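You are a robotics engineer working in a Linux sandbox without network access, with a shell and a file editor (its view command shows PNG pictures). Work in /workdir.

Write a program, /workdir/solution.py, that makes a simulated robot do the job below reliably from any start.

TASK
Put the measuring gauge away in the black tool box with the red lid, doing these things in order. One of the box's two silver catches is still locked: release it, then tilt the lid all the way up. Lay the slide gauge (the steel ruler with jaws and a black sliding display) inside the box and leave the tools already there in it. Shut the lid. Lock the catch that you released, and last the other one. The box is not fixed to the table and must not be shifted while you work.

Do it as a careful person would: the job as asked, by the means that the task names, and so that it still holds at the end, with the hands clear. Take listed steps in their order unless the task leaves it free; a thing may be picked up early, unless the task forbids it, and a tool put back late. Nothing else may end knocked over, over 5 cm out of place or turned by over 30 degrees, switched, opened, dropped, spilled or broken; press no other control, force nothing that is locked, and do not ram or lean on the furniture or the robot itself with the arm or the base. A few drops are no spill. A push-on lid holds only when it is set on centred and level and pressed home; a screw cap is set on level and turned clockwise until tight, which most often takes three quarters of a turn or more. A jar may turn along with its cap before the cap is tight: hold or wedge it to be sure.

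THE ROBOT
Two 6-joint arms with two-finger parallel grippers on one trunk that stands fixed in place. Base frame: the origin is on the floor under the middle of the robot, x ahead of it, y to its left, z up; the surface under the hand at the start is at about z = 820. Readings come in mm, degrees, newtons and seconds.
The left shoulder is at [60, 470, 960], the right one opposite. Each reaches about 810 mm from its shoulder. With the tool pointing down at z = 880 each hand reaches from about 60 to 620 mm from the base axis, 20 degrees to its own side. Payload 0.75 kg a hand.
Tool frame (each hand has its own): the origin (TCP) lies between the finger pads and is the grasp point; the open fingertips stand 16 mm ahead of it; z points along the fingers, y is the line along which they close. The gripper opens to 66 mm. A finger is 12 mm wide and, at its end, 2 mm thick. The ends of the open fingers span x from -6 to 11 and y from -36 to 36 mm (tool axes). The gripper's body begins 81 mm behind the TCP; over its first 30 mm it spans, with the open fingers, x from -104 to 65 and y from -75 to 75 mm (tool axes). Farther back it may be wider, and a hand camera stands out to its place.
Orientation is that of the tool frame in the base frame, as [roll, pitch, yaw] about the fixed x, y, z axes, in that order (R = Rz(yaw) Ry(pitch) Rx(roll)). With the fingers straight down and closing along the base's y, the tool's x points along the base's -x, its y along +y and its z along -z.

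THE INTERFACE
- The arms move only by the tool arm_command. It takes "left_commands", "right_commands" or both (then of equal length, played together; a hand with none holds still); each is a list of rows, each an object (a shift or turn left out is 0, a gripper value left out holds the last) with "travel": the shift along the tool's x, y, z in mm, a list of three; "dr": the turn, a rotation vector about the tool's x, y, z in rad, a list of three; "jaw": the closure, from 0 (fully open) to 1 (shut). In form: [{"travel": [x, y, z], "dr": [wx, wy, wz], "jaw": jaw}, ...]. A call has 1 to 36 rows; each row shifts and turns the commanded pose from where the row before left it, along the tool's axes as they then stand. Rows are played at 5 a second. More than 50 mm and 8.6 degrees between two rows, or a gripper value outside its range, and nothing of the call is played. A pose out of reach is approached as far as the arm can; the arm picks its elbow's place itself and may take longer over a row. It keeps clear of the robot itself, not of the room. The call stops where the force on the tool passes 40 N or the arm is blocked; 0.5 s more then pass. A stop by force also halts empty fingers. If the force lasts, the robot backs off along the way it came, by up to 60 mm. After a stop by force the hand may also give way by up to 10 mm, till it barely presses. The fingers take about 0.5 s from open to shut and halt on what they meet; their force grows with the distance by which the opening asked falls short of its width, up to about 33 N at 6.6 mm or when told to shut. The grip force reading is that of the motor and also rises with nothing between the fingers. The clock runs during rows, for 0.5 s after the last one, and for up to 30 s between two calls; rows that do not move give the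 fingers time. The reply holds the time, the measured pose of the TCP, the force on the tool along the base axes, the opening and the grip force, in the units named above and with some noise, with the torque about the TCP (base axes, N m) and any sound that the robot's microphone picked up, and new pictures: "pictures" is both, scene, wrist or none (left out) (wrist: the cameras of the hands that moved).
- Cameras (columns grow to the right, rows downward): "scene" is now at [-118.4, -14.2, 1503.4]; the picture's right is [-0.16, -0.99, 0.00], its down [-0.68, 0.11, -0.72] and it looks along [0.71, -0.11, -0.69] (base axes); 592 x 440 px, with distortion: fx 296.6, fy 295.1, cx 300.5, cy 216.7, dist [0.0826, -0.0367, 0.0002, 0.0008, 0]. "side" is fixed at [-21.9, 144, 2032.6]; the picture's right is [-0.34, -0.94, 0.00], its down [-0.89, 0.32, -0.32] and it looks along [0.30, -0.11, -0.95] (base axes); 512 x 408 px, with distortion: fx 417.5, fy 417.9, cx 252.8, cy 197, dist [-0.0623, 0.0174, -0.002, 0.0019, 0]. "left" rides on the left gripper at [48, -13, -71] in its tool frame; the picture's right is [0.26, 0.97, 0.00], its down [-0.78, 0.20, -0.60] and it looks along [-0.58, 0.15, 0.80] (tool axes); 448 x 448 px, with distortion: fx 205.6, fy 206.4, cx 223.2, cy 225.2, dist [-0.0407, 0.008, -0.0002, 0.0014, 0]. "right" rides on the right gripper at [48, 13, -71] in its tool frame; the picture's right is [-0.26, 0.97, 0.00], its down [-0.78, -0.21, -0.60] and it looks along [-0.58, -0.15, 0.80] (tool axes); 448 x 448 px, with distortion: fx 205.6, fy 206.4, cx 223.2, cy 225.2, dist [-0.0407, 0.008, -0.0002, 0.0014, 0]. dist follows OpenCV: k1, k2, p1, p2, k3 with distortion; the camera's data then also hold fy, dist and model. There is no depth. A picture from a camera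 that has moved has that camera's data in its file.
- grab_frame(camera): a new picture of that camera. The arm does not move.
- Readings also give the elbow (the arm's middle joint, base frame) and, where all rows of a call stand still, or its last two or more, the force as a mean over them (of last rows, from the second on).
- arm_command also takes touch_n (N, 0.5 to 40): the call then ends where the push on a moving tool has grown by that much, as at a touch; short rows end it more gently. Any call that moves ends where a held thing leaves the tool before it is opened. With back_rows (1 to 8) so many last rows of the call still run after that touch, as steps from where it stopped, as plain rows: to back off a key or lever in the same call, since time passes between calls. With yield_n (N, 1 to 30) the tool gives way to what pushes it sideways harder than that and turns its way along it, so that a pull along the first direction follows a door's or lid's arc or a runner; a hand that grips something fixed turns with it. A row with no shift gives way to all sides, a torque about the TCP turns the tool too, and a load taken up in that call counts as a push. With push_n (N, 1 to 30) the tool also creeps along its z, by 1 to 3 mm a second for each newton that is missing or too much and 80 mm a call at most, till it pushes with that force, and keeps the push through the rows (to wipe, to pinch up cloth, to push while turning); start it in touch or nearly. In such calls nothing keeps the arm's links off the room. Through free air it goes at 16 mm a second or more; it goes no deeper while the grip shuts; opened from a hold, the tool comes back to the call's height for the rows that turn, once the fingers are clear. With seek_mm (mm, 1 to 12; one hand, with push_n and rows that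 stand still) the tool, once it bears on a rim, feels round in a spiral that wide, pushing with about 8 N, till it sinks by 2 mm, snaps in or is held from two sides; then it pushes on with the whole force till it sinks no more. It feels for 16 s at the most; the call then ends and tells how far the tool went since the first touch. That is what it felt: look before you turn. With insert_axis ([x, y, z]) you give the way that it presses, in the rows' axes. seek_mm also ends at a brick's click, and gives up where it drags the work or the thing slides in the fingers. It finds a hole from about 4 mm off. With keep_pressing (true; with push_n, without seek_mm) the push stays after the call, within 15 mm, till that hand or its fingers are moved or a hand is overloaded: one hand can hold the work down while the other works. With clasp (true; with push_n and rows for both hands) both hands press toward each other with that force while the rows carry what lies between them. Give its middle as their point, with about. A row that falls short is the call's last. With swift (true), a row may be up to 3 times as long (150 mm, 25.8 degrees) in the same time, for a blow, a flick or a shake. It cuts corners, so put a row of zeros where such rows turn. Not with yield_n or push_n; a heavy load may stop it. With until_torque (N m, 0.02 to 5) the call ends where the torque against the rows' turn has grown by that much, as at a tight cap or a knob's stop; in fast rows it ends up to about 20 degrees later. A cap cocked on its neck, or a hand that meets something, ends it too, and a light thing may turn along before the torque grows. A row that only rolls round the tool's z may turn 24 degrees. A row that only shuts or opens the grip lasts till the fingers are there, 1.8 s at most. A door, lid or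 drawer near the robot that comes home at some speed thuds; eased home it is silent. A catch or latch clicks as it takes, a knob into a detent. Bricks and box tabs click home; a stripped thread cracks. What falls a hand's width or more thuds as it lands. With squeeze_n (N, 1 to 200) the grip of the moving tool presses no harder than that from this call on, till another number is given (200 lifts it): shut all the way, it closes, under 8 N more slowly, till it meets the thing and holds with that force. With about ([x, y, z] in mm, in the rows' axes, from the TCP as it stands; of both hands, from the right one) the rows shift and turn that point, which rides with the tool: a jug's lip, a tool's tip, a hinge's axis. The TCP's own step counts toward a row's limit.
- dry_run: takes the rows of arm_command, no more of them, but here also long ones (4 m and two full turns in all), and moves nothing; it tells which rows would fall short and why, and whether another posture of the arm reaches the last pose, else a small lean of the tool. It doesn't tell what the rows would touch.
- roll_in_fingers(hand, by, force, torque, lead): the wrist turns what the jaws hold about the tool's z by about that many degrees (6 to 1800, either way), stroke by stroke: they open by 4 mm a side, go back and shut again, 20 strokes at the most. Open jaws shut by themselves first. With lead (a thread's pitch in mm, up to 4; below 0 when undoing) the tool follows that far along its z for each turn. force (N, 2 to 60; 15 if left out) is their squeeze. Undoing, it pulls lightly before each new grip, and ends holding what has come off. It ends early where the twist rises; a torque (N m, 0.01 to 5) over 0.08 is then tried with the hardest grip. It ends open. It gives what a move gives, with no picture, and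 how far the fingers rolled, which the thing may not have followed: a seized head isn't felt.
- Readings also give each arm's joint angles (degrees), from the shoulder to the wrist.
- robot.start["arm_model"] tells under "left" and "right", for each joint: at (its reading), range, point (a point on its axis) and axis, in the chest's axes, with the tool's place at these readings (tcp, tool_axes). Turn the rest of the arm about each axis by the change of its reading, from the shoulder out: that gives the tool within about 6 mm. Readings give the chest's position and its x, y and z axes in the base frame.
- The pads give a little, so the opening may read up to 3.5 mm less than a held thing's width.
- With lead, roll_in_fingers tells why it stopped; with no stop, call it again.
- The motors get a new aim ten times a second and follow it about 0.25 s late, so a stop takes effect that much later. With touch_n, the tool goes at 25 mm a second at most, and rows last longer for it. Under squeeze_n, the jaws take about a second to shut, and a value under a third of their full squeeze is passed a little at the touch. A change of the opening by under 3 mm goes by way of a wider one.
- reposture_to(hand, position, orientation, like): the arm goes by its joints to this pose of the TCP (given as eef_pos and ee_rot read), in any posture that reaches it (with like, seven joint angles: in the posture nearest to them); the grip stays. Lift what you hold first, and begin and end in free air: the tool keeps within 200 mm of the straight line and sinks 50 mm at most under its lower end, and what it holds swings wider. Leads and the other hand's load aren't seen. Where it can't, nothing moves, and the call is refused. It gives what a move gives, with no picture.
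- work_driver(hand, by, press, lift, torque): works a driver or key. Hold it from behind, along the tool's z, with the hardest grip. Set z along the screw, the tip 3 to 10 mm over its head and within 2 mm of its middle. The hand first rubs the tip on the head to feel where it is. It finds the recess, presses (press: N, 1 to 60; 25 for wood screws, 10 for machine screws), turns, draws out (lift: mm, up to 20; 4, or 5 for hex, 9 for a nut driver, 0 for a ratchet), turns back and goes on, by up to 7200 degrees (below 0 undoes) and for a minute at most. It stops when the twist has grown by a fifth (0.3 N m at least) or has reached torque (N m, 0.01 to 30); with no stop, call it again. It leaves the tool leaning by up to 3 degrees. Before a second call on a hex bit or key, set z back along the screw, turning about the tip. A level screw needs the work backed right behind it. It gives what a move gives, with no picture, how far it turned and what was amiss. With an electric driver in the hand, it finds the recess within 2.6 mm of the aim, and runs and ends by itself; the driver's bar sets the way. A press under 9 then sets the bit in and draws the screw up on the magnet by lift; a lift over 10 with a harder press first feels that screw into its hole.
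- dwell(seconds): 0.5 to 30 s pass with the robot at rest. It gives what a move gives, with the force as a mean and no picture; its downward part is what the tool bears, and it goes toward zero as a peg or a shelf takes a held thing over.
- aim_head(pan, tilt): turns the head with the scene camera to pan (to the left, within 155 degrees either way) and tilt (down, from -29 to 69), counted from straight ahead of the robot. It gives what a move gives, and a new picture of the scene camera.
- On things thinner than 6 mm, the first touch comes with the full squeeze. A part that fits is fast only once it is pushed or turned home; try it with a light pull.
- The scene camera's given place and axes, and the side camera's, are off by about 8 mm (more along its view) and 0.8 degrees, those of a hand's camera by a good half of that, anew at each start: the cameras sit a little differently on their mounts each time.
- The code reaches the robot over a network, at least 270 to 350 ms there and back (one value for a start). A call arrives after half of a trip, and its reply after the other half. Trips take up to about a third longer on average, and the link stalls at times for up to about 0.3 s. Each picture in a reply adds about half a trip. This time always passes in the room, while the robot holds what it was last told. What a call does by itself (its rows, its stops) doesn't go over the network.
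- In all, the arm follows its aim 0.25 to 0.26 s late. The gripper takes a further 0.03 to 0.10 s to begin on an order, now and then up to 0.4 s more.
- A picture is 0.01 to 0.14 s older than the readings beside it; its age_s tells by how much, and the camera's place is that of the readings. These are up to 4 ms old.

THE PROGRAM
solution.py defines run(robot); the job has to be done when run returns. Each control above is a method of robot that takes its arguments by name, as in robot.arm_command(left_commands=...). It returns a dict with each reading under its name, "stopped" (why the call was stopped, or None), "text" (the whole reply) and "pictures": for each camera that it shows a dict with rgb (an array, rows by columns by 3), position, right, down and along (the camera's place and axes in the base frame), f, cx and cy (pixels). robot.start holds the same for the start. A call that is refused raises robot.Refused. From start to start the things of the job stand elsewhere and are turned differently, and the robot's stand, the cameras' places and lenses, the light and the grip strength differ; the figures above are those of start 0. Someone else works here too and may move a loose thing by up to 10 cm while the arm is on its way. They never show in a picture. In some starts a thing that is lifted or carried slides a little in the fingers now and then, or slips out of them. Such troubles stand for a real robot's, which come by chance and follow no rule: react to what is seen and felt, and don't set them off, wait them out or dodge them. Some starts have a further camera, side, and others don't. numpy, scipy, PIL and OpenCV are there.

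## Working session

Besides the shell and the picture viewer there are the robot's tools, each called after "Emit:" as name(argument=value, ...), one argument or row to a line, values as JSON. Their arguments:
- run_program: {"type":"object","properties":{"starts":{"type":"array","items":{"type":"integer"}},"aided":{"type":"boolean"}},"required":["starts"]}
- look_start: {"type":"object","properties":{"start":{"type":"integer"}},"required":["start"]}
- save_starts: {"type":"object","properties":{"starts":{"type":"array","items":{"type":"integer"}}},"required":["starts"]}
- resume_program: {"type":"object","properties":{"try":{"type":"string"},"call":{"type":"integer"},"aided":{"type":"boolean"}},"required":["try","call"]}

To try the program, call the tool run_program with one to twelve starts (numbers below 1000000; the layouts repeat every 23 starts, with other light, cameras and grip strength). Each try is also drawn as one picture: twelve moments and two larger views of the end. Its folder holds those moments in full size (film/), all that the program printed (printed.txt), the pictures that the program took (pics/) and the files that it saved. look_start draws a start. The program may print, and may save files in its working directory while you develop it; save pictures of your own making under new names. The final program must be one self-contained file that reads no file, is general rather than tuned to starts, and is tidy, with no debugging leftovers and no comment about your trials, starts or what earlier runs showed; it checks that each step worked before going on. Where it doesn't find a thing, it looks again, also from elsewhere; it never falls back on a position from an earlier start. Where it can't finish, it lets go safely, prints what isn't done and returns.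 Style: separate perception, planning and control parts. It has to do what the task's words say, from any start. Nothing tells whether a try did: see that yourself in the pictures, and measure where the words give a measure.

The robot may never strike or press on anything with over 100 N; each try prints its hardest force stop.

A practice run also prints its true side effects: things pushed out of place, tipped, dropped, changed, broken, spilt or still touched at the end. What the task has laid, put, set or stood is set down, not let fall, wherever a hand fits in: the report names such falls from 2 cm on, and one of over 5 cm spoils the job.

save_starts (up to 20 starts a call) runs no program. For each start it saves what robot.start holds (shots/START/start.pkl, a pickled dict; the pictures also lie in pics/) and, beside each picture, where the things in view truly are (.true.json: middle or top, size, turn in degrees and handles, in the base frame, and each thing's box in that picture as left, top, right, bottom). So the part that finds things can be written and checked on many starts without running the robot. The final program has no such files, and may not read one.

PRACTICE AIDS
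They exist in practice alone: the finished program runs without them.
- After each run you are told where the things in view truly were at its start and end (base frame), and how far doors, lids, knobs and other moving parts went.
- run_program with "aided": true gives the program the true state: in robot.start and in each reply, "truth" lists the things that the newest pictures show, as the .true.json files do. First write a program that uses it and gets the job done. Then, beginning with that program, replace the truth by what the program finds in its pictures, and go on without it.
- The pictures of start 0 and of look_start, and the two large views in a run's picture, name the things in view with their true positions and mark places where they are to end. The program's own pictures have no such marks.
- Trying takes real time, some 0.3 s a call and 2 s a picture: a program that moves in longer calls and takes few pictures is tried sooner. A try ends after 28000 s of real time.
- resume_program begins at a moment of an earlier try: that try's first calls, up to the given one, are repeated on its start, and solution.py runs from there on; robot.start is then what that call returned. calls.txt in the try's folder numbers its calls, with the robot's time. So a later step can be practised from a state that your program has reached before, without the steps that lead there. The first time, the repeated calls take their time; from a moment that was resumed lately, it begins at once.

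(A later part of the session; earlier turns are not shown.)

```bash
cd /workdir && cat src/p0_head.py src/p3_planning.py
```

```text
"""Puts the slide gauge away in the tool box: catch, lid, gauge, lid, both catches.

Lengths are in mm and angles in degrees, except in rotation vectors and joint vectors (radians).
Poses are 4 x 4 matrices.  The box frame has its origin on the table under the middle of the box,
x from the catches to the hinge, y to the left and z up.
"""
import contextlib
import copy
import functools
import heapq
import itertools
from collections import namedtuple

import cv2
import numpy as np
from scipy.spatial.distance import cdist


class Trouble(Exception):
    """A step of the job cannot be finished."""


# ======================================================================================
# Geometry
# ======================================================================================

X, Y, Z = np.eye(3)


def unit(v):
    v = np.asarray(v, float)
    return v / (np.linalg.norm(v, axis=-1, keepdims=True) + 1e-12)


def pose(place=(0, 0, 0), axes=np.eye(3)):
    result = np.zeros(np.shape(place)[:-1] + (4, 4))
    result[..., :3, :3], result[..., :3, 3], result[..., 3, 3] = axes, place, 1
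    return result


def turned(axis, degrees, about=np.zeros(3)):
    """The motion that turns about a line; a stack of them for an array of angles."""
    x, y, z = axis
    across = np.array([[0, -z, y], [z, 0, -x], [-y, x, 0]])
    angle = np.radians(degrees)[..., None, None]
    axes = np.eye(3) + np.sin(angle) * across + (1 - np.cos(angle)) * (across @ across)
    return pose(about - axes @ about, axes)


def inverse(frame):
    axes = np.swapaxes(frame[..., :3, :3], -1, -2)
    return pose(-(axes @ frame[..., :3, 3:])[..., 0], axes)


def carry(frame, points):
    """Takes points out of a frame, or a point or list of points out of each of a stack of frames."""
    points = np.asarray(points, float)
    place = frame[..., None, :3, 3] if points.ndim > 1 else frame[..., :3, 3]
    return points @ np.swapaxes(frame[..., :3, :3], -1, -2) + place


def swing(axis, start, end):
    """The turn about an axis, in radians, that takes one direction toward another."""
    return np.arctan2(np.cross(start, end) @ axis, np.sum(start * end, -1) - (start @ axis) * (end @ axis))


def nudge(step):
    """The pose for a shift and a rotation vector, given as six numbers."""
    return pose(step[:3], cv2.Rodrigues(np.asarray(step[3:], float))[0])


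def step_between(a, b):
    """The six numbers for which b = a @ nudge(them)."""
    relative = inverse(a) @ b
    axes = relative[:3, :3]
    sine = (axes - axes.T)[[2, 0, 1], [1, 2, 0]] / 2
    return np.r_[relative[:3, 3], sine if np.trace(axes) > 2.9999 else cv2.Rodrigues(axes)[0].ravel()]


def apart(a, b):
    """How far two poses differ, in mm; a turn counts as at the end of a 100 mm lever."""
    step = step_between(a, b)
    return np.linalg.norm(step[:3]) + 100 * np.linalg.norm(step[3:])


def squared_up(axes):
    left, _, right = np.linalg.svd(axes)
    return left @ right


def heading(yaw, dip=0.0):
    """The direction that is turned by yaw from x and dips below the level."""
    yaw, dip = np.radians([yaw, dip])
    return np.array([np.cos(yaw) * np.cos(dip), np.sin(yaw) * np.cos(dip), -np.sin(dip)])


def yaw_of(direction):
    return float(np.degrees(np.arctan2(direction[1], direction[0])))


def tool_axes(pointing, closing):
    """Axes of a tool whose fingers point one way and close, as nearly as they can, along another."""
    z = unit(pointing)
    x = unit(np.cross(closing, z))
    return np.column_stack([x, np.cross(z, x), z])


def rectangle(x_from, x_to, half_width, z):
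    corners = [(x_from, -half_width, z), (x_to, -half_width, z), (x_to, half_width, z), (x_from, half_width, z)]
    return list(itertools.pairwise(corners + corners[:1]))


def points_on(edges, spacing):
    """Points along level edges, with the direction of the edge and the one to its right."""
    lines = [np.linspace(a, b, int(np.linalg.norm(np.subtract(b, a)) / spacing) + 2)[1:-1] for a, b in edges]
    along = unit(np.vstack([np.gradient(line, axis=0) for line in lines]))
    return np.vstack(lines), along, np.cross(along, Z)


# ======================================================================================
# Shapes of the things
# ======================================================================================

SIDES = {"left": 1, "right": -1}
TABLE_Z = 820.0

OUTSIDE, BLACK, RED, LABEL, UNSURE = range(5)
Block = namedtuple("Block", "frame low high paint")

BOX_HALF = np.array([100.0, 200.0])
BOX_CORNER_RADIUS = 9.0
FLOOR_Z = 4.0
RIM_Z = 121.0
LID_TOP_Z = 165.7
HINGE = np.array([102.0, 0.0, 120.0])
LID_OPEN = 105.0
TAB_FRONT_X = -117.7
TAB_UNDER_Z = 123.4
CATCH_Y = 110.0
CATCH_OPEN = 70.0
# Plate, thumb lip and hook of a catch, in its own frame.
CATCH_PARTS = [((-14, -18, -3), (-10, 18, 44)), ((-27, -18, 40), (-10, 18, 44)), ((-10, -18, 33), (-1, 18, 39))]

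# The gauge's frame lies under the middle of its beam, with x toward the tail and the jaws toward -y.
DIGITS = np.array([-64.0, 0.0, 12.0])
SLIDER_WIDTH = 32.0
GRASP_X = -56.0
# Its edges run counterclockwise round their parts.
DISPLAY_EDGES = rectangle(-86.5, -41.5, 8.2, 12)
SLIDER_EDGES = rectangle(-92, -26, 15.5, 10)
SCALE_EDGES = rectangle(-24, 98, 5, 4.3)[::2]
BEAM_EDGES = rectangle(-24, 102, 7.9, 4.3)[::2]
JAW_EDGES = [((-110, -10, 4), (-102, -48, 4)), ((-90, -48, 4), (-82, -16, 4))]

# The spray bottle: the height of its green part's middle, and balls (x, y, z, radius) round its body and head.
BOTTLE_GREEN_Z = 97.0
BOTTLE_BALLS = np.array([(0, 0, z, 35.0) for z in range(0, 161, 20)] + [(0, 0, 195, 55)])
NO_BALLS = np.zeros((0, 4))

FINGERTIP = np.array([2.8, 0.0, 16.0])
FULL_OPENING = 66.0
# A shut finger on the +y side of the tool: its hull, and its outline as the hand's camera sees it
# (from, to, number of samples).
FINGER_HULL = np.array([[8, 0, 17], [-2, 0, 15], [8, 2, 17], [20, 25, -37], [27, 7, -48], [27, 27, -48],
                        [-29, 7, -58], [-29, 27, -58], [-21, 25, -37], [15, 7, -62], [15, 27, -60],
                        [-20, 7, -80], [-20, 27, -80]], float)
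FINGER_OUTLINE = [((5.2, 0.2, 16.9), (0.6, 0.3, 15.9), 3),
                  ((-2.7, 0.5, 11.2), (-27.1, 7.2, -56.3), 14),
                  ((9.2, 3.3, 13.6), (17.3, 20.5, -26.4), 10)]


def lid_frame(angle):
    """Takes points of the shut lid to where they are at this opening angle."""
    return turned(Y, angle, HINGE)


def catch_frame(side, angle):
    """The frame of a catch: its origin is the pivot, and its z points up when it is locked."""
    return pose([-102.0, SIDES[side] * CATCH_Y, 95.0]) @ turned(Y, -angle)


def box_blocks(lid, catches):
    """The tool box as blocks, body and lid first.  A catch's angle may be None, for unknown."""
    body, top = pose(), lid_frame(lid)
    blocks = [(body, [*-BOX_HALF, 0], [*BOX_HALF, RIM_Z], BLACK),
              (top, [*-BOX_HALF, RIM_Z], [*BOX_HALF, LID_TOP_Z], RED),
              (top, [TAB_FRONT_X, -35, TAB_UNDER_Z], [-99, 35, 129], RED),
              (body, [-100.3, -60.4, 45], [-99.9, 60.4, 74.5], LABEL),
              (top, [-9, -70, LID_TOP_Z], [9, 70, 202], UNSURE),
              (top, [96, -190, RIM_Z - 0.2], [100.2, 190, 126], UNSURE)]
    for side, angle in catches.items():
        y = SIDES[side] * CATCH_Y
        blocks.append((top, [-110.8, y - 18, 121.3], [-99, y + 18, 127], RED))
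        if angle is None:
            blocks.append((body, [-156, y - 20, 82], [-100, y + 20, 141], UNSURE))
        else:
            blocks.append((catch_frame(side, angle), [-15, -20, -5], [1, 20, 45], UNSURE))
            blocks.append((catch_frame(side, angle), [-28, -20, 38], [-10, 20, 45], UNSURE))
    return [Block(frame, np.array(low, float), np.array(high, float), paint) for frame, low, high, paint in blocks]


def both_fingers(points, opening):
    """Points of the shut +y finger, as they lie on each of the two fingers at this opening."""
    return [(points + Y * opening / 2) * [1, sign, 1] for sign in (1, -1)]


def balls_along(start, end, radius):
    """Balls (x, y, z, radius) that overlap to form a rod."""
    count = int(np.linalg.norm(np.subtract(end, start)) / max(radius, 10)) + 2
    return np.c_[np.linspace(start, end, count), np.full(count, radius)]


def hand_balls(side):
    """A hand without its fingers, in the tool's frame: rail, motor, wrist and both cameras."""
    camera_y = -13 * SIDES[side]
    rods = [((x, -64, z), (x, 64, z), 12) for x in (-12, 10) for z in (-91, -102)]
    rods += [((-20, y, -105), (-88, y, z), 17) for y in (-8, 8) for z in (-93, -118)]
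    rods += [((0, 0, -120), (0, 0, -200), 36), ((48, camera_y, -80), (48, camera_y, -110), 17)]
    return np.vstack([balls_along(*rod) for rod in rods])


def finger_balls(opening):
    ribs = np.vstack([balls_along(FINGERTIP - 3 * Z + Y, end, 4) for end in ((-25, 23, -50), (23, 23, -45))]
                     + [balls_along((x, 23, -45), (x, 23, -80), 4) for x in (-25, 0, 23)])
    return np.vstack([np.c_[centres, ribs[:, 3]] for centres in both_fingers(ribs[:, :3], opening)])


def gauge_balls():
    return np.vstack([balls_along((-102, 0, 6), (102, 0, 6), 9), balls_along((-96, 0, 6), (-96, -42, 6), 9)])


class Kinematics:
    """An arm's six joints, after the robot's own model of them.  Works on stacks of poses too."""

    ELBOW, WRIST = 2, 4

    def __init__(self, start, side):
        model = start["arm_model"][side]
        chest = pose(start["chest position"], np.transpose(start["chest axes"]))
        used = [i for i, axis in enumerate(model["axis"]) if np.any(axis)]
        self.rest = np.radians(model["at"])[used]
        self.low, self.high = np.radians(model["range"])[used].T
        self.points = carry(chest, model["point"])[used]
        self.axes = unit(model["axis"] @ chest[:3, :3].T)[used]
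        self.home = chest @ pose(model["tcp"], squared_up(np.transpose(model["tool_axes"])))
        self.shoulder, self.elbow, self.wrist = self.points[[1, self.ELBOW, self.WRIST]]

    def motion(self, turns, first=0):
        """The motion that a run of joints gives, each turned so far from its rest."""
        result = np.eye(4)
        for axis, point, turn in zip(self.axes[first:], self.points[first:], turns):
            result = result @ turned(axis, np.degrees(turn), point)
        return result

    def tool(self, joints):
        return self.motion(np.moveaxis(joints - self.rest, -1, 0)) @ self.home

    def bones(self, joints):
        """Where the elbow and the wrist are."""
        return carry(self.motion(np.moveaxis(joints - self.rest, -1, 0)[:3]), [self.elbow, self.wrist])

    def solve(self, goal):
        """The joints for a pose of the tool, with the elbow up and the wrist bent forward; NaN out of reach."""
        waist, lift, bend, roll, pitch, spin = self.axes
        upper, fore = self.elbow - self.shoulder, self.wrist - self.elbow
        whole = goal @ inverse(self.home)
        reach = carry(whole, self.wrist) - self.shoulder
        cosine = (np.sum(reach ** 2, -1) - upper @ upper - fore @ fore) / np.sqrt(4 * (upper @ upper) * (fore @ fore))
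        first = swing(waist, upper + fore, reach)
        third = np.arccos(np.where(np.abs(cosine) < 1, cosine, np.nan)) - swing(bend, upper, fore)
        second = swing(lift, carry(self.motion([third], 2), self.wrist) - self.shoulder,
                       carry(inverse(self.motion([first])) @ whole, self.wrist) - self.shoulder)
        left_over = inverse(self.motion([first, second, third])) @ whole
        pointing = left_over[..., :3, :3] @ spin
        fifth = np.arccos(np.clip(pointing @ roll, -1, 1)) - swing(pitch, roll, spin)
        fourth = swing(roll, self.motion([fifth], 4)[..., :3, :3] @ spin, pointing)
        sixth = swing(spin, pitch, (inverse(self.motion([fourth, fifth], 3)) @ left_over)[..., :3, :3] @ pitch)
        joints = self.rest + np.stack([first, second, third, fourth, fifth, sixth], -1)
        return (joints + np.pi) % (2 * np.pi) - np.pi


# ======================================================================================
# Planning: room for the arms, routes, and the choice of hands and poses
# ======================================================================================

def placed(point, spot, axes):
    """The pose of a tool with these axes whose given point lies at a spot."""
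    return pose(spot, axes) @ pose(-np.asarray(point))


def backed(tool, back=0.0, rise=0.0):
    """A tool's pose, drawn back along the fingers and raised."""
    return pose(rise * Z) @ tool @ pose(-back * Z)


def hollowed(block, open_end):
    """The five walls of a block that is open at its bottom (0) or top (1)."""
    for axis, end in itertools.product(range(3), (0, 1)):
        if (axis, end) != (2, open_end):
            inward = np.eye(3)[axis] * (block.high - block.low - FLOOR_Z)
            yield block._replace(low=block.low + end * inward, high=block.high - (1 - end) * inward)


def distance_from(blocks, balls, points):
    """How far each of a list of points lies outside the nearest block or ball."""
    columns, nearest = np.ascontiguousarray(points.T, np.float32), np.inf
    for block in blocks:
        frame = inverse(block.frame @ pose((block.low + block.high) / 2)).astype(np.float32)
        outside = np.abs(frame[:3, :3] @ columns + frame[:3, 3:]) - np.float32(block.high - block.low)[:, None] / 2
        nearest = np.minimum(nearest, np.square(outside.clip(0)).sum(0))
    return np.minimum(np.sqrt(nearest), (cdist(balls[:, :3], points) - balls[:, 3:]).min(0))


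class Scene:
    """What is known of the room, in the box frame, and how much room it leaves the arms."""

    TABLE = Block(pose(), np.array([-2e3, -2e3, -50]), np.array([2e3, 2e3, 0]), OUTSIDE)
    # Behind the box and to its left, the table is taken to be covered with low things.
    CLUTTER = [Block(pose(), np.array([200, -200, 0]), np.array([2e3, 2e3, 90]), OUTSIDE),
               Block(pose(), np.array([0, 215, 0]), np.array([2e3, 2e3, 80]), OUTSIDE)]
    LINK_RADIUS = 42.0
    BETWEEN_ARMS = 30.0

    def __init__(self, calibration, joints):
        self.calibration = calibration
        self.joints = joints
        self.lid = 0.0
        self.catches = dict.fromkeys(SIDES)
        self.bottle = NO_BALLS
        self.loads = dict.fromkeys(SIDES, NO_BALLS)
        self.hands = {side: hand_balls(side) for side in SIDES}

    def with_arms_parked(self):
        scene = copy.copy(self)
        scene.joints = {side: arm.rest for side, arm in self.calibration.kinematics.items()}
        return scene

    def obstacles(self, lid):
        body, top, *fittings = box_blocks(np.clip(lid, 0, LID_OPEN), self.catches)
        return [*hollowed(body, 1), *hollowed(top, 0), *fittings, self.TABLE, *self.CLUTTER]

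    def links(self, side, joints):
        """Centres of balls along the upper arm and along the forearm, for a stack of postures."""
        arm = self.calibration.kinematics[side]
        elbow, wrist = np.swapaxes(arm.bones(joints), 0, 1)
        return [carry(inverse(self.calibration.box()), np.linspace(start, end, 9, axis=1))
< truncated lines 347-360 >
...True)
        balls = np.vstack([self.bottle, np.c_[other_centres[0], other_radii + self.BETWEEN_ARMS][::3]])
        distances = distance_from(self.obstacles(self.lid if lid is None else lid), balls, centres.reshape(-1, 3))
        room = (distances.reshape(centres.shape[:2]) - radii).min(1)
        if fingers and len(self.loads[side]):
            from_upper_arm = centres[:, None, -len(self.loads[side]):] - self.links(side, joints)[0][:, :, None]
            room = np.minimum(room, np.linalg.norm(from_upper_arm, axis=-1).min((1, 2)) - 2 * self.LINK_RADIUS)
        return room

    def strain(self, side, joints):
        """How awkward postures are; infinite where the arm cannot work in them.

        A nearly straight arm is dear, since the friction of its joints then reads as a large force.
        """
        arm = self.calibration.kinematics[side]
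        spare = np.degrees(np.minimum(joints - arm.low, arm.high - joints)).min(-1)
        elbow, wrist = np.degrees(joints[..., arm.ELBOW]), np.degrees(joints[..., arm.WRIST])
        cost = lack(elbow, 55, 15) + lack(elbow, 48, 4) + lack(spare, 20, 12) + lack(spare, 9, 2) + lack(wrist, 35, 15)
        return np.where((spare > 2) & (elbow > 24) & (wrist > 14), cost, np.inf)

    def effort(self, side, tools, fingers=False, lid=None):
        """How awkward and how cramped each of a stack of tool poses is."""
        joints = self.calibration.joints_for(side, tools)
        cost = self.strain(side, joints)
        fine = np.isfinite(cost)
        if fine.any():
            room = self.clearance(side, joints[fine], fingers, lid)
            cost[fine] += np.where(room > 6, lack(room, 28, 10) + lack(room, 14, 1.5), np.inf)
        return cost


def lack(value, enough, scale):
    """The price of having less than enough."""
    return (np.clip(enough - value, 0, None) / scale) ** 2


def other_side(side):
    return "left" if side == "right" else "right"


def plan_route(scene, side, goal, margin):
    """Postures that lead from an arm's present one to the goal, with a margin wherever the two ends allow it.

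    The way leads through postures near either end, in which the hand is drawn back or raised, or the arm folded.
    """
    calibration, rest = scene.calibration, scene.calibration.kinematics[side].rest
    if not np.isfinite(scene.strain(side, goal)):
        raise Trouble(f"a pose is out of the {side} arm's reach")
    ends = np.array([scene.joints[side], goal])
    tools, room_at_ends = calibration.tool(side, ends), scene.clearance(side, ends)
    raised = calibration.joints_for(side, [backed(tool, back, rise) for tool in tools
                                           for back in (0, 70) for rise in (0, 60, 130, 200, 270)])
    stops = np.vstack([rest] + [raised + share * (rest - raised) * [0, 1, 1, 1, 1, 0] for share in (0, 0.25, 0.5, 0.9)])
    nodes = np.vstack([ends, stops[np.isfinite(scene.strain(side, stops))]])
    lengths = cdist(nodes, nodes, w=np.square([450, 450, 350, 150, 200, 100]))
    tolls = 30 + 80 * scene.strain(side, nodes)

    def is_clear(a, b):
        joints = np.linspace(nodes[a], nodes[b], int(lengths[a, b] / 15) + 2)
        from_ends = cdist(calibration.tool(side, joints)[:, :3, 3], tools[:, :3, 3])
        needed = (room_at_ends - 6 + margin * from_ends / 240).min(1, initial=margin)
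        return np.all(scene.clearance(side, joints) > needed)

    queue, unreached = [(0, 0, (0,))], set(range(len(nodes)))
    while queue:
        _, cost, route = heapq.heappop(queue)
        last = route[-1]
        if last in unreached and (last == 0 or is_clear(route[-2], last)):
            if last == 1:
                return nodes[list(route)]
            unreached.remove(last)
            for node in unreached:
                so_far = cost + lengths[last, node] + tolls[node]
                heapq.heappush(queue, (so_far + lengths[node, 1], so_far, (*route, node)))
    raise Trouble(f"the {side} arm has no clear way")


def cheapest(options, cost, what):
    options = list(options)
    costs = [cost(option) for option in options]
    if not np.isfinite(costs).any():
        raise Trouble(f"no hand has reach and room to {what}")
    return options[int(np.argmin(costs))]


class Stroke(namedtuple("Stroke", "side point frame_at spot axes_at price")):
    """A point of a hand that follows a spot of a turning part."""

    def at(self, angle, back=0.0, rise=0.0):
        return backed(placed(self.point, carry(self.frame_at(angle), self.spot), self.axes_at(angle)), back, rise)

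    def arc(self, start, end):
        return [self.at(angle) for angle in np.linspace(start, end, int(abs(end - start) / 4) + 2)[1:]]


def steady(axes):
    return lambda angle: axes


def facing_box(side, skew, dip):
    """Axes of a hand in front of the box that closes level and points inward from its own side."""
    yaw = -SIDES[side] * skew
    return tool_axes(heading(yaw, dip), heading(yaw + 90))


def catch_lookouts(scene, catch):
    """Poses from which the hand on its side looks down on a catch, the best first."""
    lookouts = []
    for rank, (x, y, z) in enumerate(((-170, 80, 250), (-150, 105, 205), (-200, 60, 290), (-175, 130, 215))):
        tools = [placed(FINGERTIP, (x, SIDES[catch] * y, z), facing_box(catch, skew, dip))
                 for dip in (70, 60) for skew in (0, 20, 40)]
        cost = scene.effort(catch, tools, fingers=True) + 0.3 * np.arange(len(tools)) + rank
        lookouts.append((cost.min(), rank, tools[cost.argmin()]))
    return [tool for cost, _, tool in sorted(lookouts) if np.isfinite(cost)]


def plan_release(scene, catch):
    """The shut fingertips press the catch's lip from above and lead it outward."""
    strokes = (Stroke(side, FINGERTIP, functools.partial(catch_frame, catch), (-19, 0, 46),
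                      steady(facing_box(side, skew, dip)), skew / 40 + (70 - dip) / 20 + 2 * (side != catch))
               for side in SIDES for skew in (0, 15, 30) for dip in (70, 60))
    return cheapest(strokes, lambda s: s.price + scene.effort(s.side, [s.at(0, 45), s.at(0), s.at(CATCH_OPEN)]).max(),
                    f"release the {catch} catch")


def plan_lock(scene, catch):
    """The upper edge of the shut fingers lifts the catch's lip from below."""
    strokes = (Stroke(side, (-6.4, 5.3 * SIDES[side], 3), functools.partial(catch_frame, catch), (-27, 0, 41),
                      steady(facing_box(side, skew, dip)),
                      abs(skew - 20) / 20 + abs(dip - 20) / 5 + 2 * (side != catch))
               for side in SIDES for skew in (10, 20, 30, 40) for dip in (20, 25))
    return cheapest(strokes, lambda s: s.price + scene.effort(s.side, [s.at(80, 45), s.at(80), s.at(0)]).max(),
                    f"lock the {catch} catch")


HANDOVER = 19.0
STAND_OFF = 70.0
OVERLOOK_Z = 290.0


def plan_lid(scene):
    """Two strokes of open hands: one lifts the tab a little, the other forks the lid's end wall."""

    def lifters(side):
        for skew, up in itertools.product((10, 20, 30, 40), (1, -1)):
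            yield Stroke(side, FINGERTIP - up * FULL_OPENING / 2 * Y, lid_frame, (-108.5, 0, TAB_UNDER_Z),
                         steady(tool_axes(heading(-SIDES[side] * skew, 8), up * Z)),
                         abs(skew - 20) / 20 + (up == SIDES[side]))

    def forks(side):
        def axes_at(skews, up, angle):
            yaw = -SIDES[side] * (90 - np.interp(angle, (HANDOVER, LID_OPEN), skews))
            return tool_axes(heading(yaw), up * lid_frame(angle)[:3, 2])

        for x, first, last, up in itertools.product((-55, -25), (0, 20), (0, 15, 30), (1, -1)):
            yield Stroke(side, FINGERTIP - 30 * Z, lid_frame, (x, SIDES[side] * BOX_HALF[1], (RIM_Z + LID_TOP_Z) / 2),
                         functools.partial(axes_at, (first, last), up), (first + last) / 60 + (x + 55) / 40)

    def cost(stroke, angles):
        tools = np.array([[stroke.at(angle), stroke.at(angle, STAND_OFF * (angle in (angles[0], angles[-1])))]
                          for angle in angles])
        turns = np.diff(scene.calibration.joints_for(stroke.side, tools[:, 0]), axis=0)
        if not np.all(np.abs(turns) < 1.5):
            return np.inf
        return stroke.price + np.max([scene.effort(stroke.side, pair, lid=angle) for pair, angle in zip(tools, angles)])

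    def team(side):
        chosen = [min(((cost(stroke, angles), stroke) for stroke in strokes), key=lambda pair: pair[0])
                  for strokes, angles in ((lifters(side), (0, HANDOVER)),
                                          (forks(other_side(side)), np.linspace(HANDOVER, LID_OPEN, 4)))]
        return tuple(zip(*chosen))

    return cheapest(map(team, SIDES), lambda option: sum(option[0]), "move the lid")[1]


def plan_overlook(scene, spot, mounts):
    """A hand, and a pose from which its camera looks down on a spot as steeply as it can."""
    scene, options = scene.with_arms_parked(), []
    for side, yaw, dip, flip in itertools.product(SIDES, (90, 60, 30, 0), (85, 72, 60), (90, -90)):
        axes = tool_axes(heading(-SIDES[side] * yaw, dip), heading(flip - SIDES[side] * yaw))
        sight = axes @ mounts[side][:3, 2]
        if sight[2] < -0.6:
            eye = (*spot, OVERLOOK_Z) + 0.6 * OVERLOOK_Z * (sight / sight[2] - Z)
            options.append((side, placed(mounts[side][:3, 3], eye, axes), 10 * (1 + sight[2]) + (90 - yaw) / 30))
    return cheapest(options, lambda o: o[2] + scene.effort(o[0], [o[1]], fingers=True)[0], "look there")[:2]


# How far a hand stays back along its fingers, and how far up, before it closes in.
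HOVER = (0.0, 75.0)
OVER_THE_RIM = (110.0, 55.0)
OVER_THE_FLOOR = (0.0, 38.0)
RELAY_PRICE = 9.0
RAKE_PRICE = 10.0

Places = namedtuple("Places", "poses prices approach")
Carriage = namedtuple("Carriage", "side grasp places")


def gauge_grasps():
    """Tool poses in the gauge's frame that pinch its slider, and a price for each."""
    tilt, flip = np.transpose(list(itertools.product(range(-30, 31, 5), (0, 180))))
    height = 1.5 + 0.08 * np.abs(tilt)
    tools = (pose(GRASP_X * X + height[:, None] * Z) @ turned(Y, tilt) @ turned(Z, flip)
             @ placed(FINGERTIP, (0, 0, 0), tool_axes(-Z, Y)))
    camera_below = (-tools[:, 2, 0]).clip(0)
    return tools, (tilt / 20) ** 2 + 3 * camera_below


def gauge_poses(spots, yaws):
    """The gauge's poses with its slider on these spots."""
    return (pose(list(spots))[:, None] @ turned(Z, yaws) @ pose(-GRASP_X * X)).reshape(-1, 4, 4)


def clutter_prices(poses, clutter):
    under = clutter(carry(poses, gauge_balls()[:, :3]))
    return 25 * under.mean(1) + 12 * under.max(1)


def places_in_box(clutter):
    """The hand fits between the box's walls only near its middle line."""
    spots = itertools.product((-6, -3, 0, 3, 6), range(-96, 97, 12), [FLOOR_Z])
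    poses = gauge_poses(spots, np.r_[74:107:4, -106:-73:4])
    prices = clutter_prices(poses, clutter)
    fair = prices < prices.min() + 13
    return Places(poses[fair], prices[fair] - prices.min(), OVER_THE_RIM)


def places_on_table(clutter):
    in_front = itertools.product((-230, -215, -200), range(-300, 151, 50), [0])
    beside = itertools.product(range(-180, 121, 50), (-430, -380, -330, 330, 380), [0])
    poses = gauge_poses([*in_front, *beside], np.arange(0, 360, 30))
    prices = clutter_prices(poses, clutter)
    return Places(poses[prices < 5], prices[prices < 5], HOVER)


def reach_efforts(scene, side, poses, grasps, approach):
    """What it costs a hand to get to the gauge, indexed by its pose and by the grasp."""
    tools = (poses[:, None] @ grasps).reshape(-1, 4, 4)
    cost = np.zeros(len(tools))
    for stage in ((0, 0), *np.linspace(OVER_THE_FLOOR, approach, int(sum(approach) / 30))):
        fine = np.isfinite(cost)
        cost[fine] = np.maximum(cost[fine], scene.effort(side, backed(tools[fine], *stage)))
    return cost.reshape(len(poses), len(grasps))


def plan_rake(scene, gauge, clutter):
    """A hand, and two poses in the gauge's frame between which it draws the gauge away from what hems that in.

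    None if the gauge is better taken as it lies.
    """
    scene, (grasps, _) = scene.with_arms_parked(), gauge_grasps()

    def taking(place):
        return min(reach_efforts(scene, side, place[None], grasps, HOVER).min() for side in SIDES)

    options = [(taking(gauge), None)]
    for way, length in itertools.product((1, -1), (35, 55)):
        end = gauge @ pose(way * length * Y)
        price = RAKE_PRICE + taking(end) + lack(6, clutter_prices(end[None], clutter)[0], 1)
        for side, lean, flip in itertools.product(SIDES, (15, 30, 40), (1, -1)):
            rake = placed(FINGERTIP, (-41, 0, 2), tool_axes(heading(-90 * way, 90 - lean), flip * X))
            tools = pose(np.outer((-27, length - 20), way * Y)) @ rake
            effort = np.max([scene.effort(side, backed(gauge @ tools, rise=rise), fingers=rise > 0)
                             for rise in (0, 30, HOVER[1])])
            options.append((price + effort + 3 * (rake[2, 0] > 0), (side, *tools)))
    return cheapest(options, lambda option: option[0], "get at the gauge")[1]


def plan_carriage(scene, gauge, in_box, on_table, relay_price):
    """Which hand takes the gauge, how, and where to: into the box, or else to the table within better reach."""
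    scene, (grasps, grasp_prices) = scene.with_arms_parked(), gauge_grasps()

    def efforts(poses, approach):
        return np.array([reach_efforts(scene, side, poses, grasps, approach) for side in SIDES])

    def best(costs, places):
        costs = costs + places.prices[:, None]
        hand, _, grasp = np.unravel_index(costs.argmin(), costs.shape)
        return costs.min(), Carriage(list(SIDES)[hand], grasps[grasp], places)

    taking = efforts(gauge[None], HOVER) + grasp_prices
    laying = efforts(in_box.poses, in_box.approach)
    finishing = (laying + in_box.prices[:, None]).min(1, keepdims=True) + grasp_prices
    options = [best(taking + laying, in_box)]
    if options[0][0] > finishing.min() + relay_price and len(on_table.poses):
        relaying = efforts(on_table.poses, on_table.approach)
        detours = np.linalg.norm(on_table.poses[:, :3, 3] - gauge[:3, 3], axis=1) / 200
        prices = on_table.prices + detours + (relaying + finishing).min((0, 2)) + relay_price
        options.append(best(taking + relaying, on_table._replace(prices=prices)))
    return cheapest(options, lambda option: option[0], "carry the gauge")[1]


def plan_laying(scene, side, grasp, choices):
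    """Where the gauge goes as it is held, and the approach: the best of the first places that offer any."""
    for places in choices:
        costs = places.prices + reach_efforts(scene, side, places.poses, grasp[None], places.approach)[:, 0]
        if np.isfinite(costs).any():
            return places.poses[costs.argmin()], places.approach
    raise Trouble("there is no place to lay the gauge down as it is held")
```

```bash
cd /workdir && sed -n 62,90p src/p3_planning.py; echo ------; wc runs/014_start132/printed.txt; cat runs/014_start132/printed.txt; tail -12 runs/014_start132/out.txt | cut -c1-250; tail -8 runs/014_start132/calls.txt | cut -c1-250
```

```text
        """Centres of balls along the upper arm and along the forearm, for a stack of postures."""
        arm = self.calibration.kinematics[side]
        elbow, wrist = np.swapaxes(arm.bones(joints), 0, 1)
        return [carry(inverse(self.calibration.box()), np.linspace(start, end, 9, axis=1))
                for start, end in ((arm.shoulder, elbow), (elbow, wrist))]

    def balls(self, side, joints, fingers):
        """Centres and radii of the forearm and hand, with or without the fingers and their load."""
        hand = np.vstack([self.hands[side]] + [finger_balls(FULL_OPENING), self.loads[side]] * fingers)
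        forearm = self.links(side, joints)[1]
        return (np.hstack([forearm, carry(self.calibration.tool(side, joints), hand[:, :3])]),
                np.r_[np.full(forearm.shape[1], self.LINK_RADIUS), hand[:, 3]])

    def clearance(self, side, joints, fingers=True, lid=None):
        """The arm's distance from everything else, for a stack of postures."""
        centres, radii = self.balls(side, joints, fingers)
        other = other_side(side)
        other_centres, other_radii = self.balls(other, self.joints[other][None], True)
        balls = np.vstack([self.bottle, np.c_[other_centres[0], other_radii + self.BETWEEN_ARMS][::3]])
        distances = distance_from(self.obstacles(self.lid if lid is None else lid), balls, centres.reshape(-1, 3))
        room = (distances.reshape(centres.shape[:2]) - radii).min(1)
        if fingers and len(self.loads[side]):
            from_upper_arm = centres[:, None, -len(self.loads[side]):] - self.links(side, joints)[0][:, :, None]
            room = np.minimum(room, np.linalg.norm(from_upper_arm, axis=-1).min((1, 2)) - 2 * self.LINK_RADIUS)
        return room

    def strain(self, side, joints):
        """How awkward postures are; infinite where the arm cannot work in them.

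------
0 0 0 runs/014_start132/printed.txt
    find_gauge [-26.7,-268.6,17.0] -38.49 tilt [0.7,0.9]
66 pick>close_in>move r [-20,-275,5] e [0.6,-1.4,-0.9] F [-2,-2,4] el85 
67 grip (1.0,) 31.2 32.9 [-19.6,-275.7,4.0] 
    hold tip [-56.0,0.0,2.7] point [-15.0,0.0]
68 stow>pick>move r [-26,-278,9] e [-6.1,-4.4,-13.5] F [0,1,-11] el85 
   !! 69 None stopped in row 9 (right hand): the held thing left the tool; the commanded pose is now the measured one
   ?? ['stopped in row 9 (right hand): the held thing left the tool; the commanded pose is now the measured one']
   TROUBLE 69 stow>pick>move the gauge slipped out of the right hand
70 grip (0.0,) 65.9 0.1 [-20.1,-273.5,77.2] 
71 search>views>look VIEW r fit 1.00 25 lid 105.0 jump [0.0,0.0,0.0] box [458.5,62.2] 0.5
    find_gauge [-20.5,-256.4,16.0] -44.51 tilt [-1.0,-0.2]
    plan_rake None
64 179.0 s arm_command
65 180.0 s arm_command
66 182.2 s arm_command
67 184.0 s arm_command
68 185.8 s arm_command
69 188.5 s arm_command
70 190.7 s arm_command
71 191.7 s arm_command
```

```bash
cd /workdir && cat src/p4_control.py
```

```text
# ======================================================================================
# Control
# ======================================================================================

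# Paces, in mm to a row of a command.
BRISK, STEADY, EASY, GENTLE, CREEPING = 25.0, 10.0, 6.0, 4.0, 1.5
OPEN, AJAR, SHUT = 0.0, 0.3, 1.0


class Stopped(Trouble):
    """The robot ended a move early."""


class Slipped(Trouble):
    """A hand has lost what it held."""


def size_of(step, pace):
    """How many rows a step takes at this pace."""
    return max(np.linalg.norm(step[:3]) / pace, np.degrees(np.linalg.norm(step[3:])) / min(6.0, pace / 2))


class Servo:
    """Turns one arm's postures into rows.  Each joint's command leads it by as much as it is seen to lag."""

    # The usual lead of a joint that turns up, and of one that turns down.
    USUAL_LEAD = np.radians([[0.15, 0.0, 0.25, 0.1, 0.1, 0.1], [-0.15, -1.4, -0.7, -0.1, -0.35, -0.1]])
    MOST_LEARNED = np.radians(1.5)
    DEAD_BAND = np.radians(0.06)

    def __init__(self, side, kinematics, reply):
        self.side, self.kinematics = side, kinematics
        self.learned = np.zeros((2, 6))
        self.falling = np.zeros(6, bool)
        self.start_over(reply)

    def read(self, reply):
        roll, pitch, yaw = reply[self.side + "_ee_rot"]
        self.reading = pose(reply[self.side + "_eef_pos"]) @ turned(Z, yaw) @ turned(Y, pitch) @ turned(X, roll)
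        self.joints = self.kinematics.solve(self.reading)

    def start_over(self, reply):
        self.read(reply)
        self.aim, self.wanted = self.reading, self.joints

    def waypoints(self, postures, pace):
        """One posture for each row, on the way through the given ones."""
        result = []
        for start, end in zip([self.wanted, *postures], postures):
            tools = self.kinematics.tool(np.linspace(start, end, 7))
            count = 6 * max(size_of(step_between(a, b), pace) for a, b in zip(tools, tools[1:]))
            result.extend(np.linspace(start, end, int(count) + 2)[1:])
        return result

    def rows_to(self, joints):
        turning = np.abs(joints - self.wanted) > self.DEAD_BAND
        self.falling = np.where(turning, joints < self.wanted, self.falling)
        self.wanted = np.where(turning | ((joints < self.wanted) == self.falling), joints, self.wanted)
        lead = np.choose(self.falling, self.USUAL_LEAD + self.learned)
        start, self.aim = self.aim, self.kinematics.tool(joints + lead)
        whole = step_between(start, self.aim)
        parts = int(max(np.linalg.norm(whole[:3]) / 45, np.linalg.norm(whole[3:]) / 0.14)) + 1
        aims = [start @ nudge(whole * part / parts) for part in range(parts + 1)]
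        return [{"travel": step[:3].tolist(), "dr": step[3:].tolist()} for step in map(step_between, aims, aims[1:])]

    def learn(self):
        """Takes up how far the joints fell short in a free move."""
        share = np.where([~self.falling, self.falling], 0.8, 0.3)
        self.learned = (self.learned + share * (self.wanted - self.joints)).clip(-self.MOST_LEARNED, self.MOST_LEARNED)
        self.wanted = self.joints


class Rig:
    """The robot, moved and read in the box frame."""

    ROWS_IN_A_CALL = 36
    STILL = {"travel": [0.0, 0.0, 0.0]}

    def __init__(self, robot):
        self.robot, self.reply = robot, robot.start
        self.kinematics = {side: Kinematics(robot.start, side) for side in SIDES}
        self.servos = {side: Servo(side, self.kinematics[side], robot.start) for side in SIDES}
        self.mounts, self.backdrops = ({side: [] for side in SIDES} for _ in range(2))
        self.calibration = Calibration(self.kinematics, self.search_box())
        self.scene = Scene(self.calibration, {side: servo.joints for side, servo in self.servos.items()})
        self.sounds = []
        for side in SIDES:
            self.learn_mount(side, robot.start)
        self.head_view()

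    def tool(self, side):
        return self.calibration.tool(side, self.servos[side].joints)

    def opening(self, side):
        return self.reply[side + "_opening"]

    def call(self, control, **arguments):
        try:
            self.reply = getattr(self.robot, control)(**arguments)
        except self.robot.Refused as refusal:
            raise Trouble(f"the robot refused a call: {refusal}") from refusal
        return self.reply

    def take(self, reply):
        self.sounds.append(str(reply.get("heard")))
        for side, servo in self.servos.items():
            before = servo.reading
            servo.read(reply)
            self.calibration.arm_moved(side, apart(before, servo.reading))
            self.scene.joints[side] = servo.joints

    def send(self, side, rows, **options):
        aim_is_lost = True
        try:
            self.take(self.call("arm_command", **{side + "_commands": rows}, **options))
            aim_is_lost = self.reply["stopped"] or "out of reach" in self.reply["text"]
        finally:
            if aim_is_lost:
                self.servos[side].start_over(self.reply)
        if len(self.scene.loads[side]) and self.opening(side) < 8:
            raise Slipped(f"the gauge slipped out of the {side} hand")
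        if aim_is_lost:
            raise Stopped(f"the {side} arm did not get through: {self.reply['stopped'] or 'out of reach'}")

    def play(self, side, postures, pace, pressing=False):
        """Takes an arm through postures.  Friction alone can stop a nearly straight arm, which therefore goes on."""
        servo, stops = self.servos[side], 0
        ahead = servo.waypoints(postures, pace)
        while ahead:
            rows, count = [], 0
            while count < len(ahead) and len(rows) <= self.ROWS_IN_A_CALL - 4:
                rows, count = rows + servo.rows_to(ahead[count]), count + 1
            try:
                self.send(side, rows)
                ahead = ahead[count:]
            except Stopped:
                stops += 1
                if stops > 3 or servo.joints[Kinematics.ELBOW] > np.radians(50):
                    raise
                ahead = servo.waypoints(ahead[cdist([servo.joints], ahead[:count]).argmin():], min(pace, EASY))
        if not pressing:
            servo.learn()

    def move(self, side, tools, pace=STEADY, pressing=False):
        """Moves a tool through poses on straight lines."""
        path = []
        for start, end in zip([self.tool(side), *tools], tools):
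            step = step_between(start, end)
            path += [start @ nudge(step * part) for part in np.linspace(0, 1, int(size_of(step, BRISK)) + 2)[1:]]
        postures = self.calibration.joints_for(side, path)
        if not np.all(np.abs(np.diff([self.servos[side].joints, *postures], axis=0)) < 1):
            raise Trouble(f"the {side} arm cannot follow a path")
        self.play(side, postures, pace, pressing)

    def settle(self, side, tool, tolerance=1.5):
        """Corrects a tool in free air until its fingertips are where a pose puts them."""
        for _ in range(4):
            if np.linalg.norm(carry(self.tool(side), FINGERTIP) - carry(tool, FINGERTIP)) < tolerance:
                break
            self.move(side, [tool], GENTLE)

    def travel(self, side, tool):
        self.travel_to_posture(side, self.calibration.joints_for(side, tool))

    def park(self, *sides):
        for side in sides:
            rest = self.kinematics[side].rest
            if np.abs(self.servos[side].joints - rest).max() > 0.05:
                self.travel_to_posture(side, rest)

    def travel_to_posture(self, side, joints):
        """Goes by a roomy way if there is one, and slowly wherever the way is narrow."""
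        try:
            route = plan_route(self.scene, side, joints, 35)
        except Trouble:
            route = plan_route(self.scene, side, joints, 12)
        rooms = [self.scene.clearance(side, np.linspace(a, b, 20)).min() for a, b in itertools.pairwise(route)]
        legs = zip(route[1:], (BRISK if room > 25 else STEADY if room > 18 else EASY for room in rooms))
        for pace, group in itertools.groupby(legs, key=lambda leg: leg[1]):
            self.play(side, [posture for posture, _ in group], pace)

    def grip(self, side, jaw):
        if abs(self.opening(side) - (1 - jaw) * FULL_OPENING) > 3:
            self.send(side, [{"jaw": jaw}, self.STILL, self.STILL])

    def search_box(self):
        """The shut box's rough pose; the head turns if the last picture does not show it."""
        pan, tilt = self.robot.start["head pan, tilt"]
        for turn in (0, 30, -30, 60, -60):
            if turn:
                self.call("aim_head", pan=pan + turn, tilt=tilt)
            picture = Picture(self.reply["pictures"]["scene"])
            box = find_shut_box(picture, picture.stated_pose, TABLE_Z)
            if box is not None:
                return box
        raise Trouble("the tool box is nowhere to be seen")

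    def learn_mount(self, side, reply):
        """Finds a hand's camera on its tool.  The brightest of several pictures sets the dark fingers off best."""
        data = reply["pictures"][side]
        self.backdrops[side].append(data["rgb"])
        picture = Picture({**data, "rgb": np.max(self.backdrops[side], 0)})
        stated = inverse(self.servos[side].reading) @ picture.stated_pose
        self.mounts[side].append(fit_mount(picture, stated, reply[side + "_opening"]))

    def mount(self, side):
        return max(self.mounts[side], key=lambda fit: fit[1])[0]

    def hide_arm(self, picture, camera, side):
        centres, radii = self.scene.balls(side, self.servos[side].joints[None], fingers=True)
        picture.hide_balls(carry(inverse(camera), centres[0]), radii + 8)

    def head_view(self, lids=()):
        picture = Picture(self.reply["pictures"]["scene"])
        view = self.view(picture, functools.partial(self.calibration.head_camera, picture.stated_pose), SIDES, lids)
        bottle = find_bottle(view)
        if bottle is not None:
            self.scene.bottle = bottle
        return view

    def look_with_head(self, spot, lids=()):
        x, y, z = carry(self.calibration.box(), spot) - self.robot.start["pictures"]["scene"]["position"]
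        self.take(self.call("aim_head", pan=yaw_of((x, y)), tilt=min(yaw_of((np.hypot(x, y), -z)), 65.0)))
        return self.head_view(lids)

    def sight_box(self, side, lids=()):
        """Makes sure where the box is from a hand, before that goes near it."""
        if not is_good(self.look(side, lids).fit):
            raise Trouble(f"the {side} hand does not see the box where it should be")

    def look(self, side, lids=()):
        self.send(side, [self.STILL], pictures="wrist")
        if self.opening(side) > FULL_OPENING - 3 and len(self.mounts[side]) < 3:
            self.learn_mount(side, self.reply)
        picture, mount = Picture(self.reply["pictures"][side]), self.mount(side)
        for hull in both_fingers(FINGER_HULL, self.opening(side)):
            picture.hide(carry(inverse(mount), hull), 5)

        def camera_of(state=None):
            return self.calibration.tool(side, self.servos[side].joints, state) @ mount

        return self.view(picture, camera_of, [other_side(side)], lids)

    def view(self, picture, camera_of, arms_in_view, lids):
        """Lets the calibration learn from a picture.  Given angles near which the lid may be, it measures that too."""
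        for side in arms_in_view:
            self.hide_arm(picture, camera_of(), side)
        fit = self.calibration.absorb(picture, camera_of, lids or [self.scene.lid], 3.0 * bool(lids),
                                      self.scene.catches)
        return View(picture, camera_of(), fit)
```

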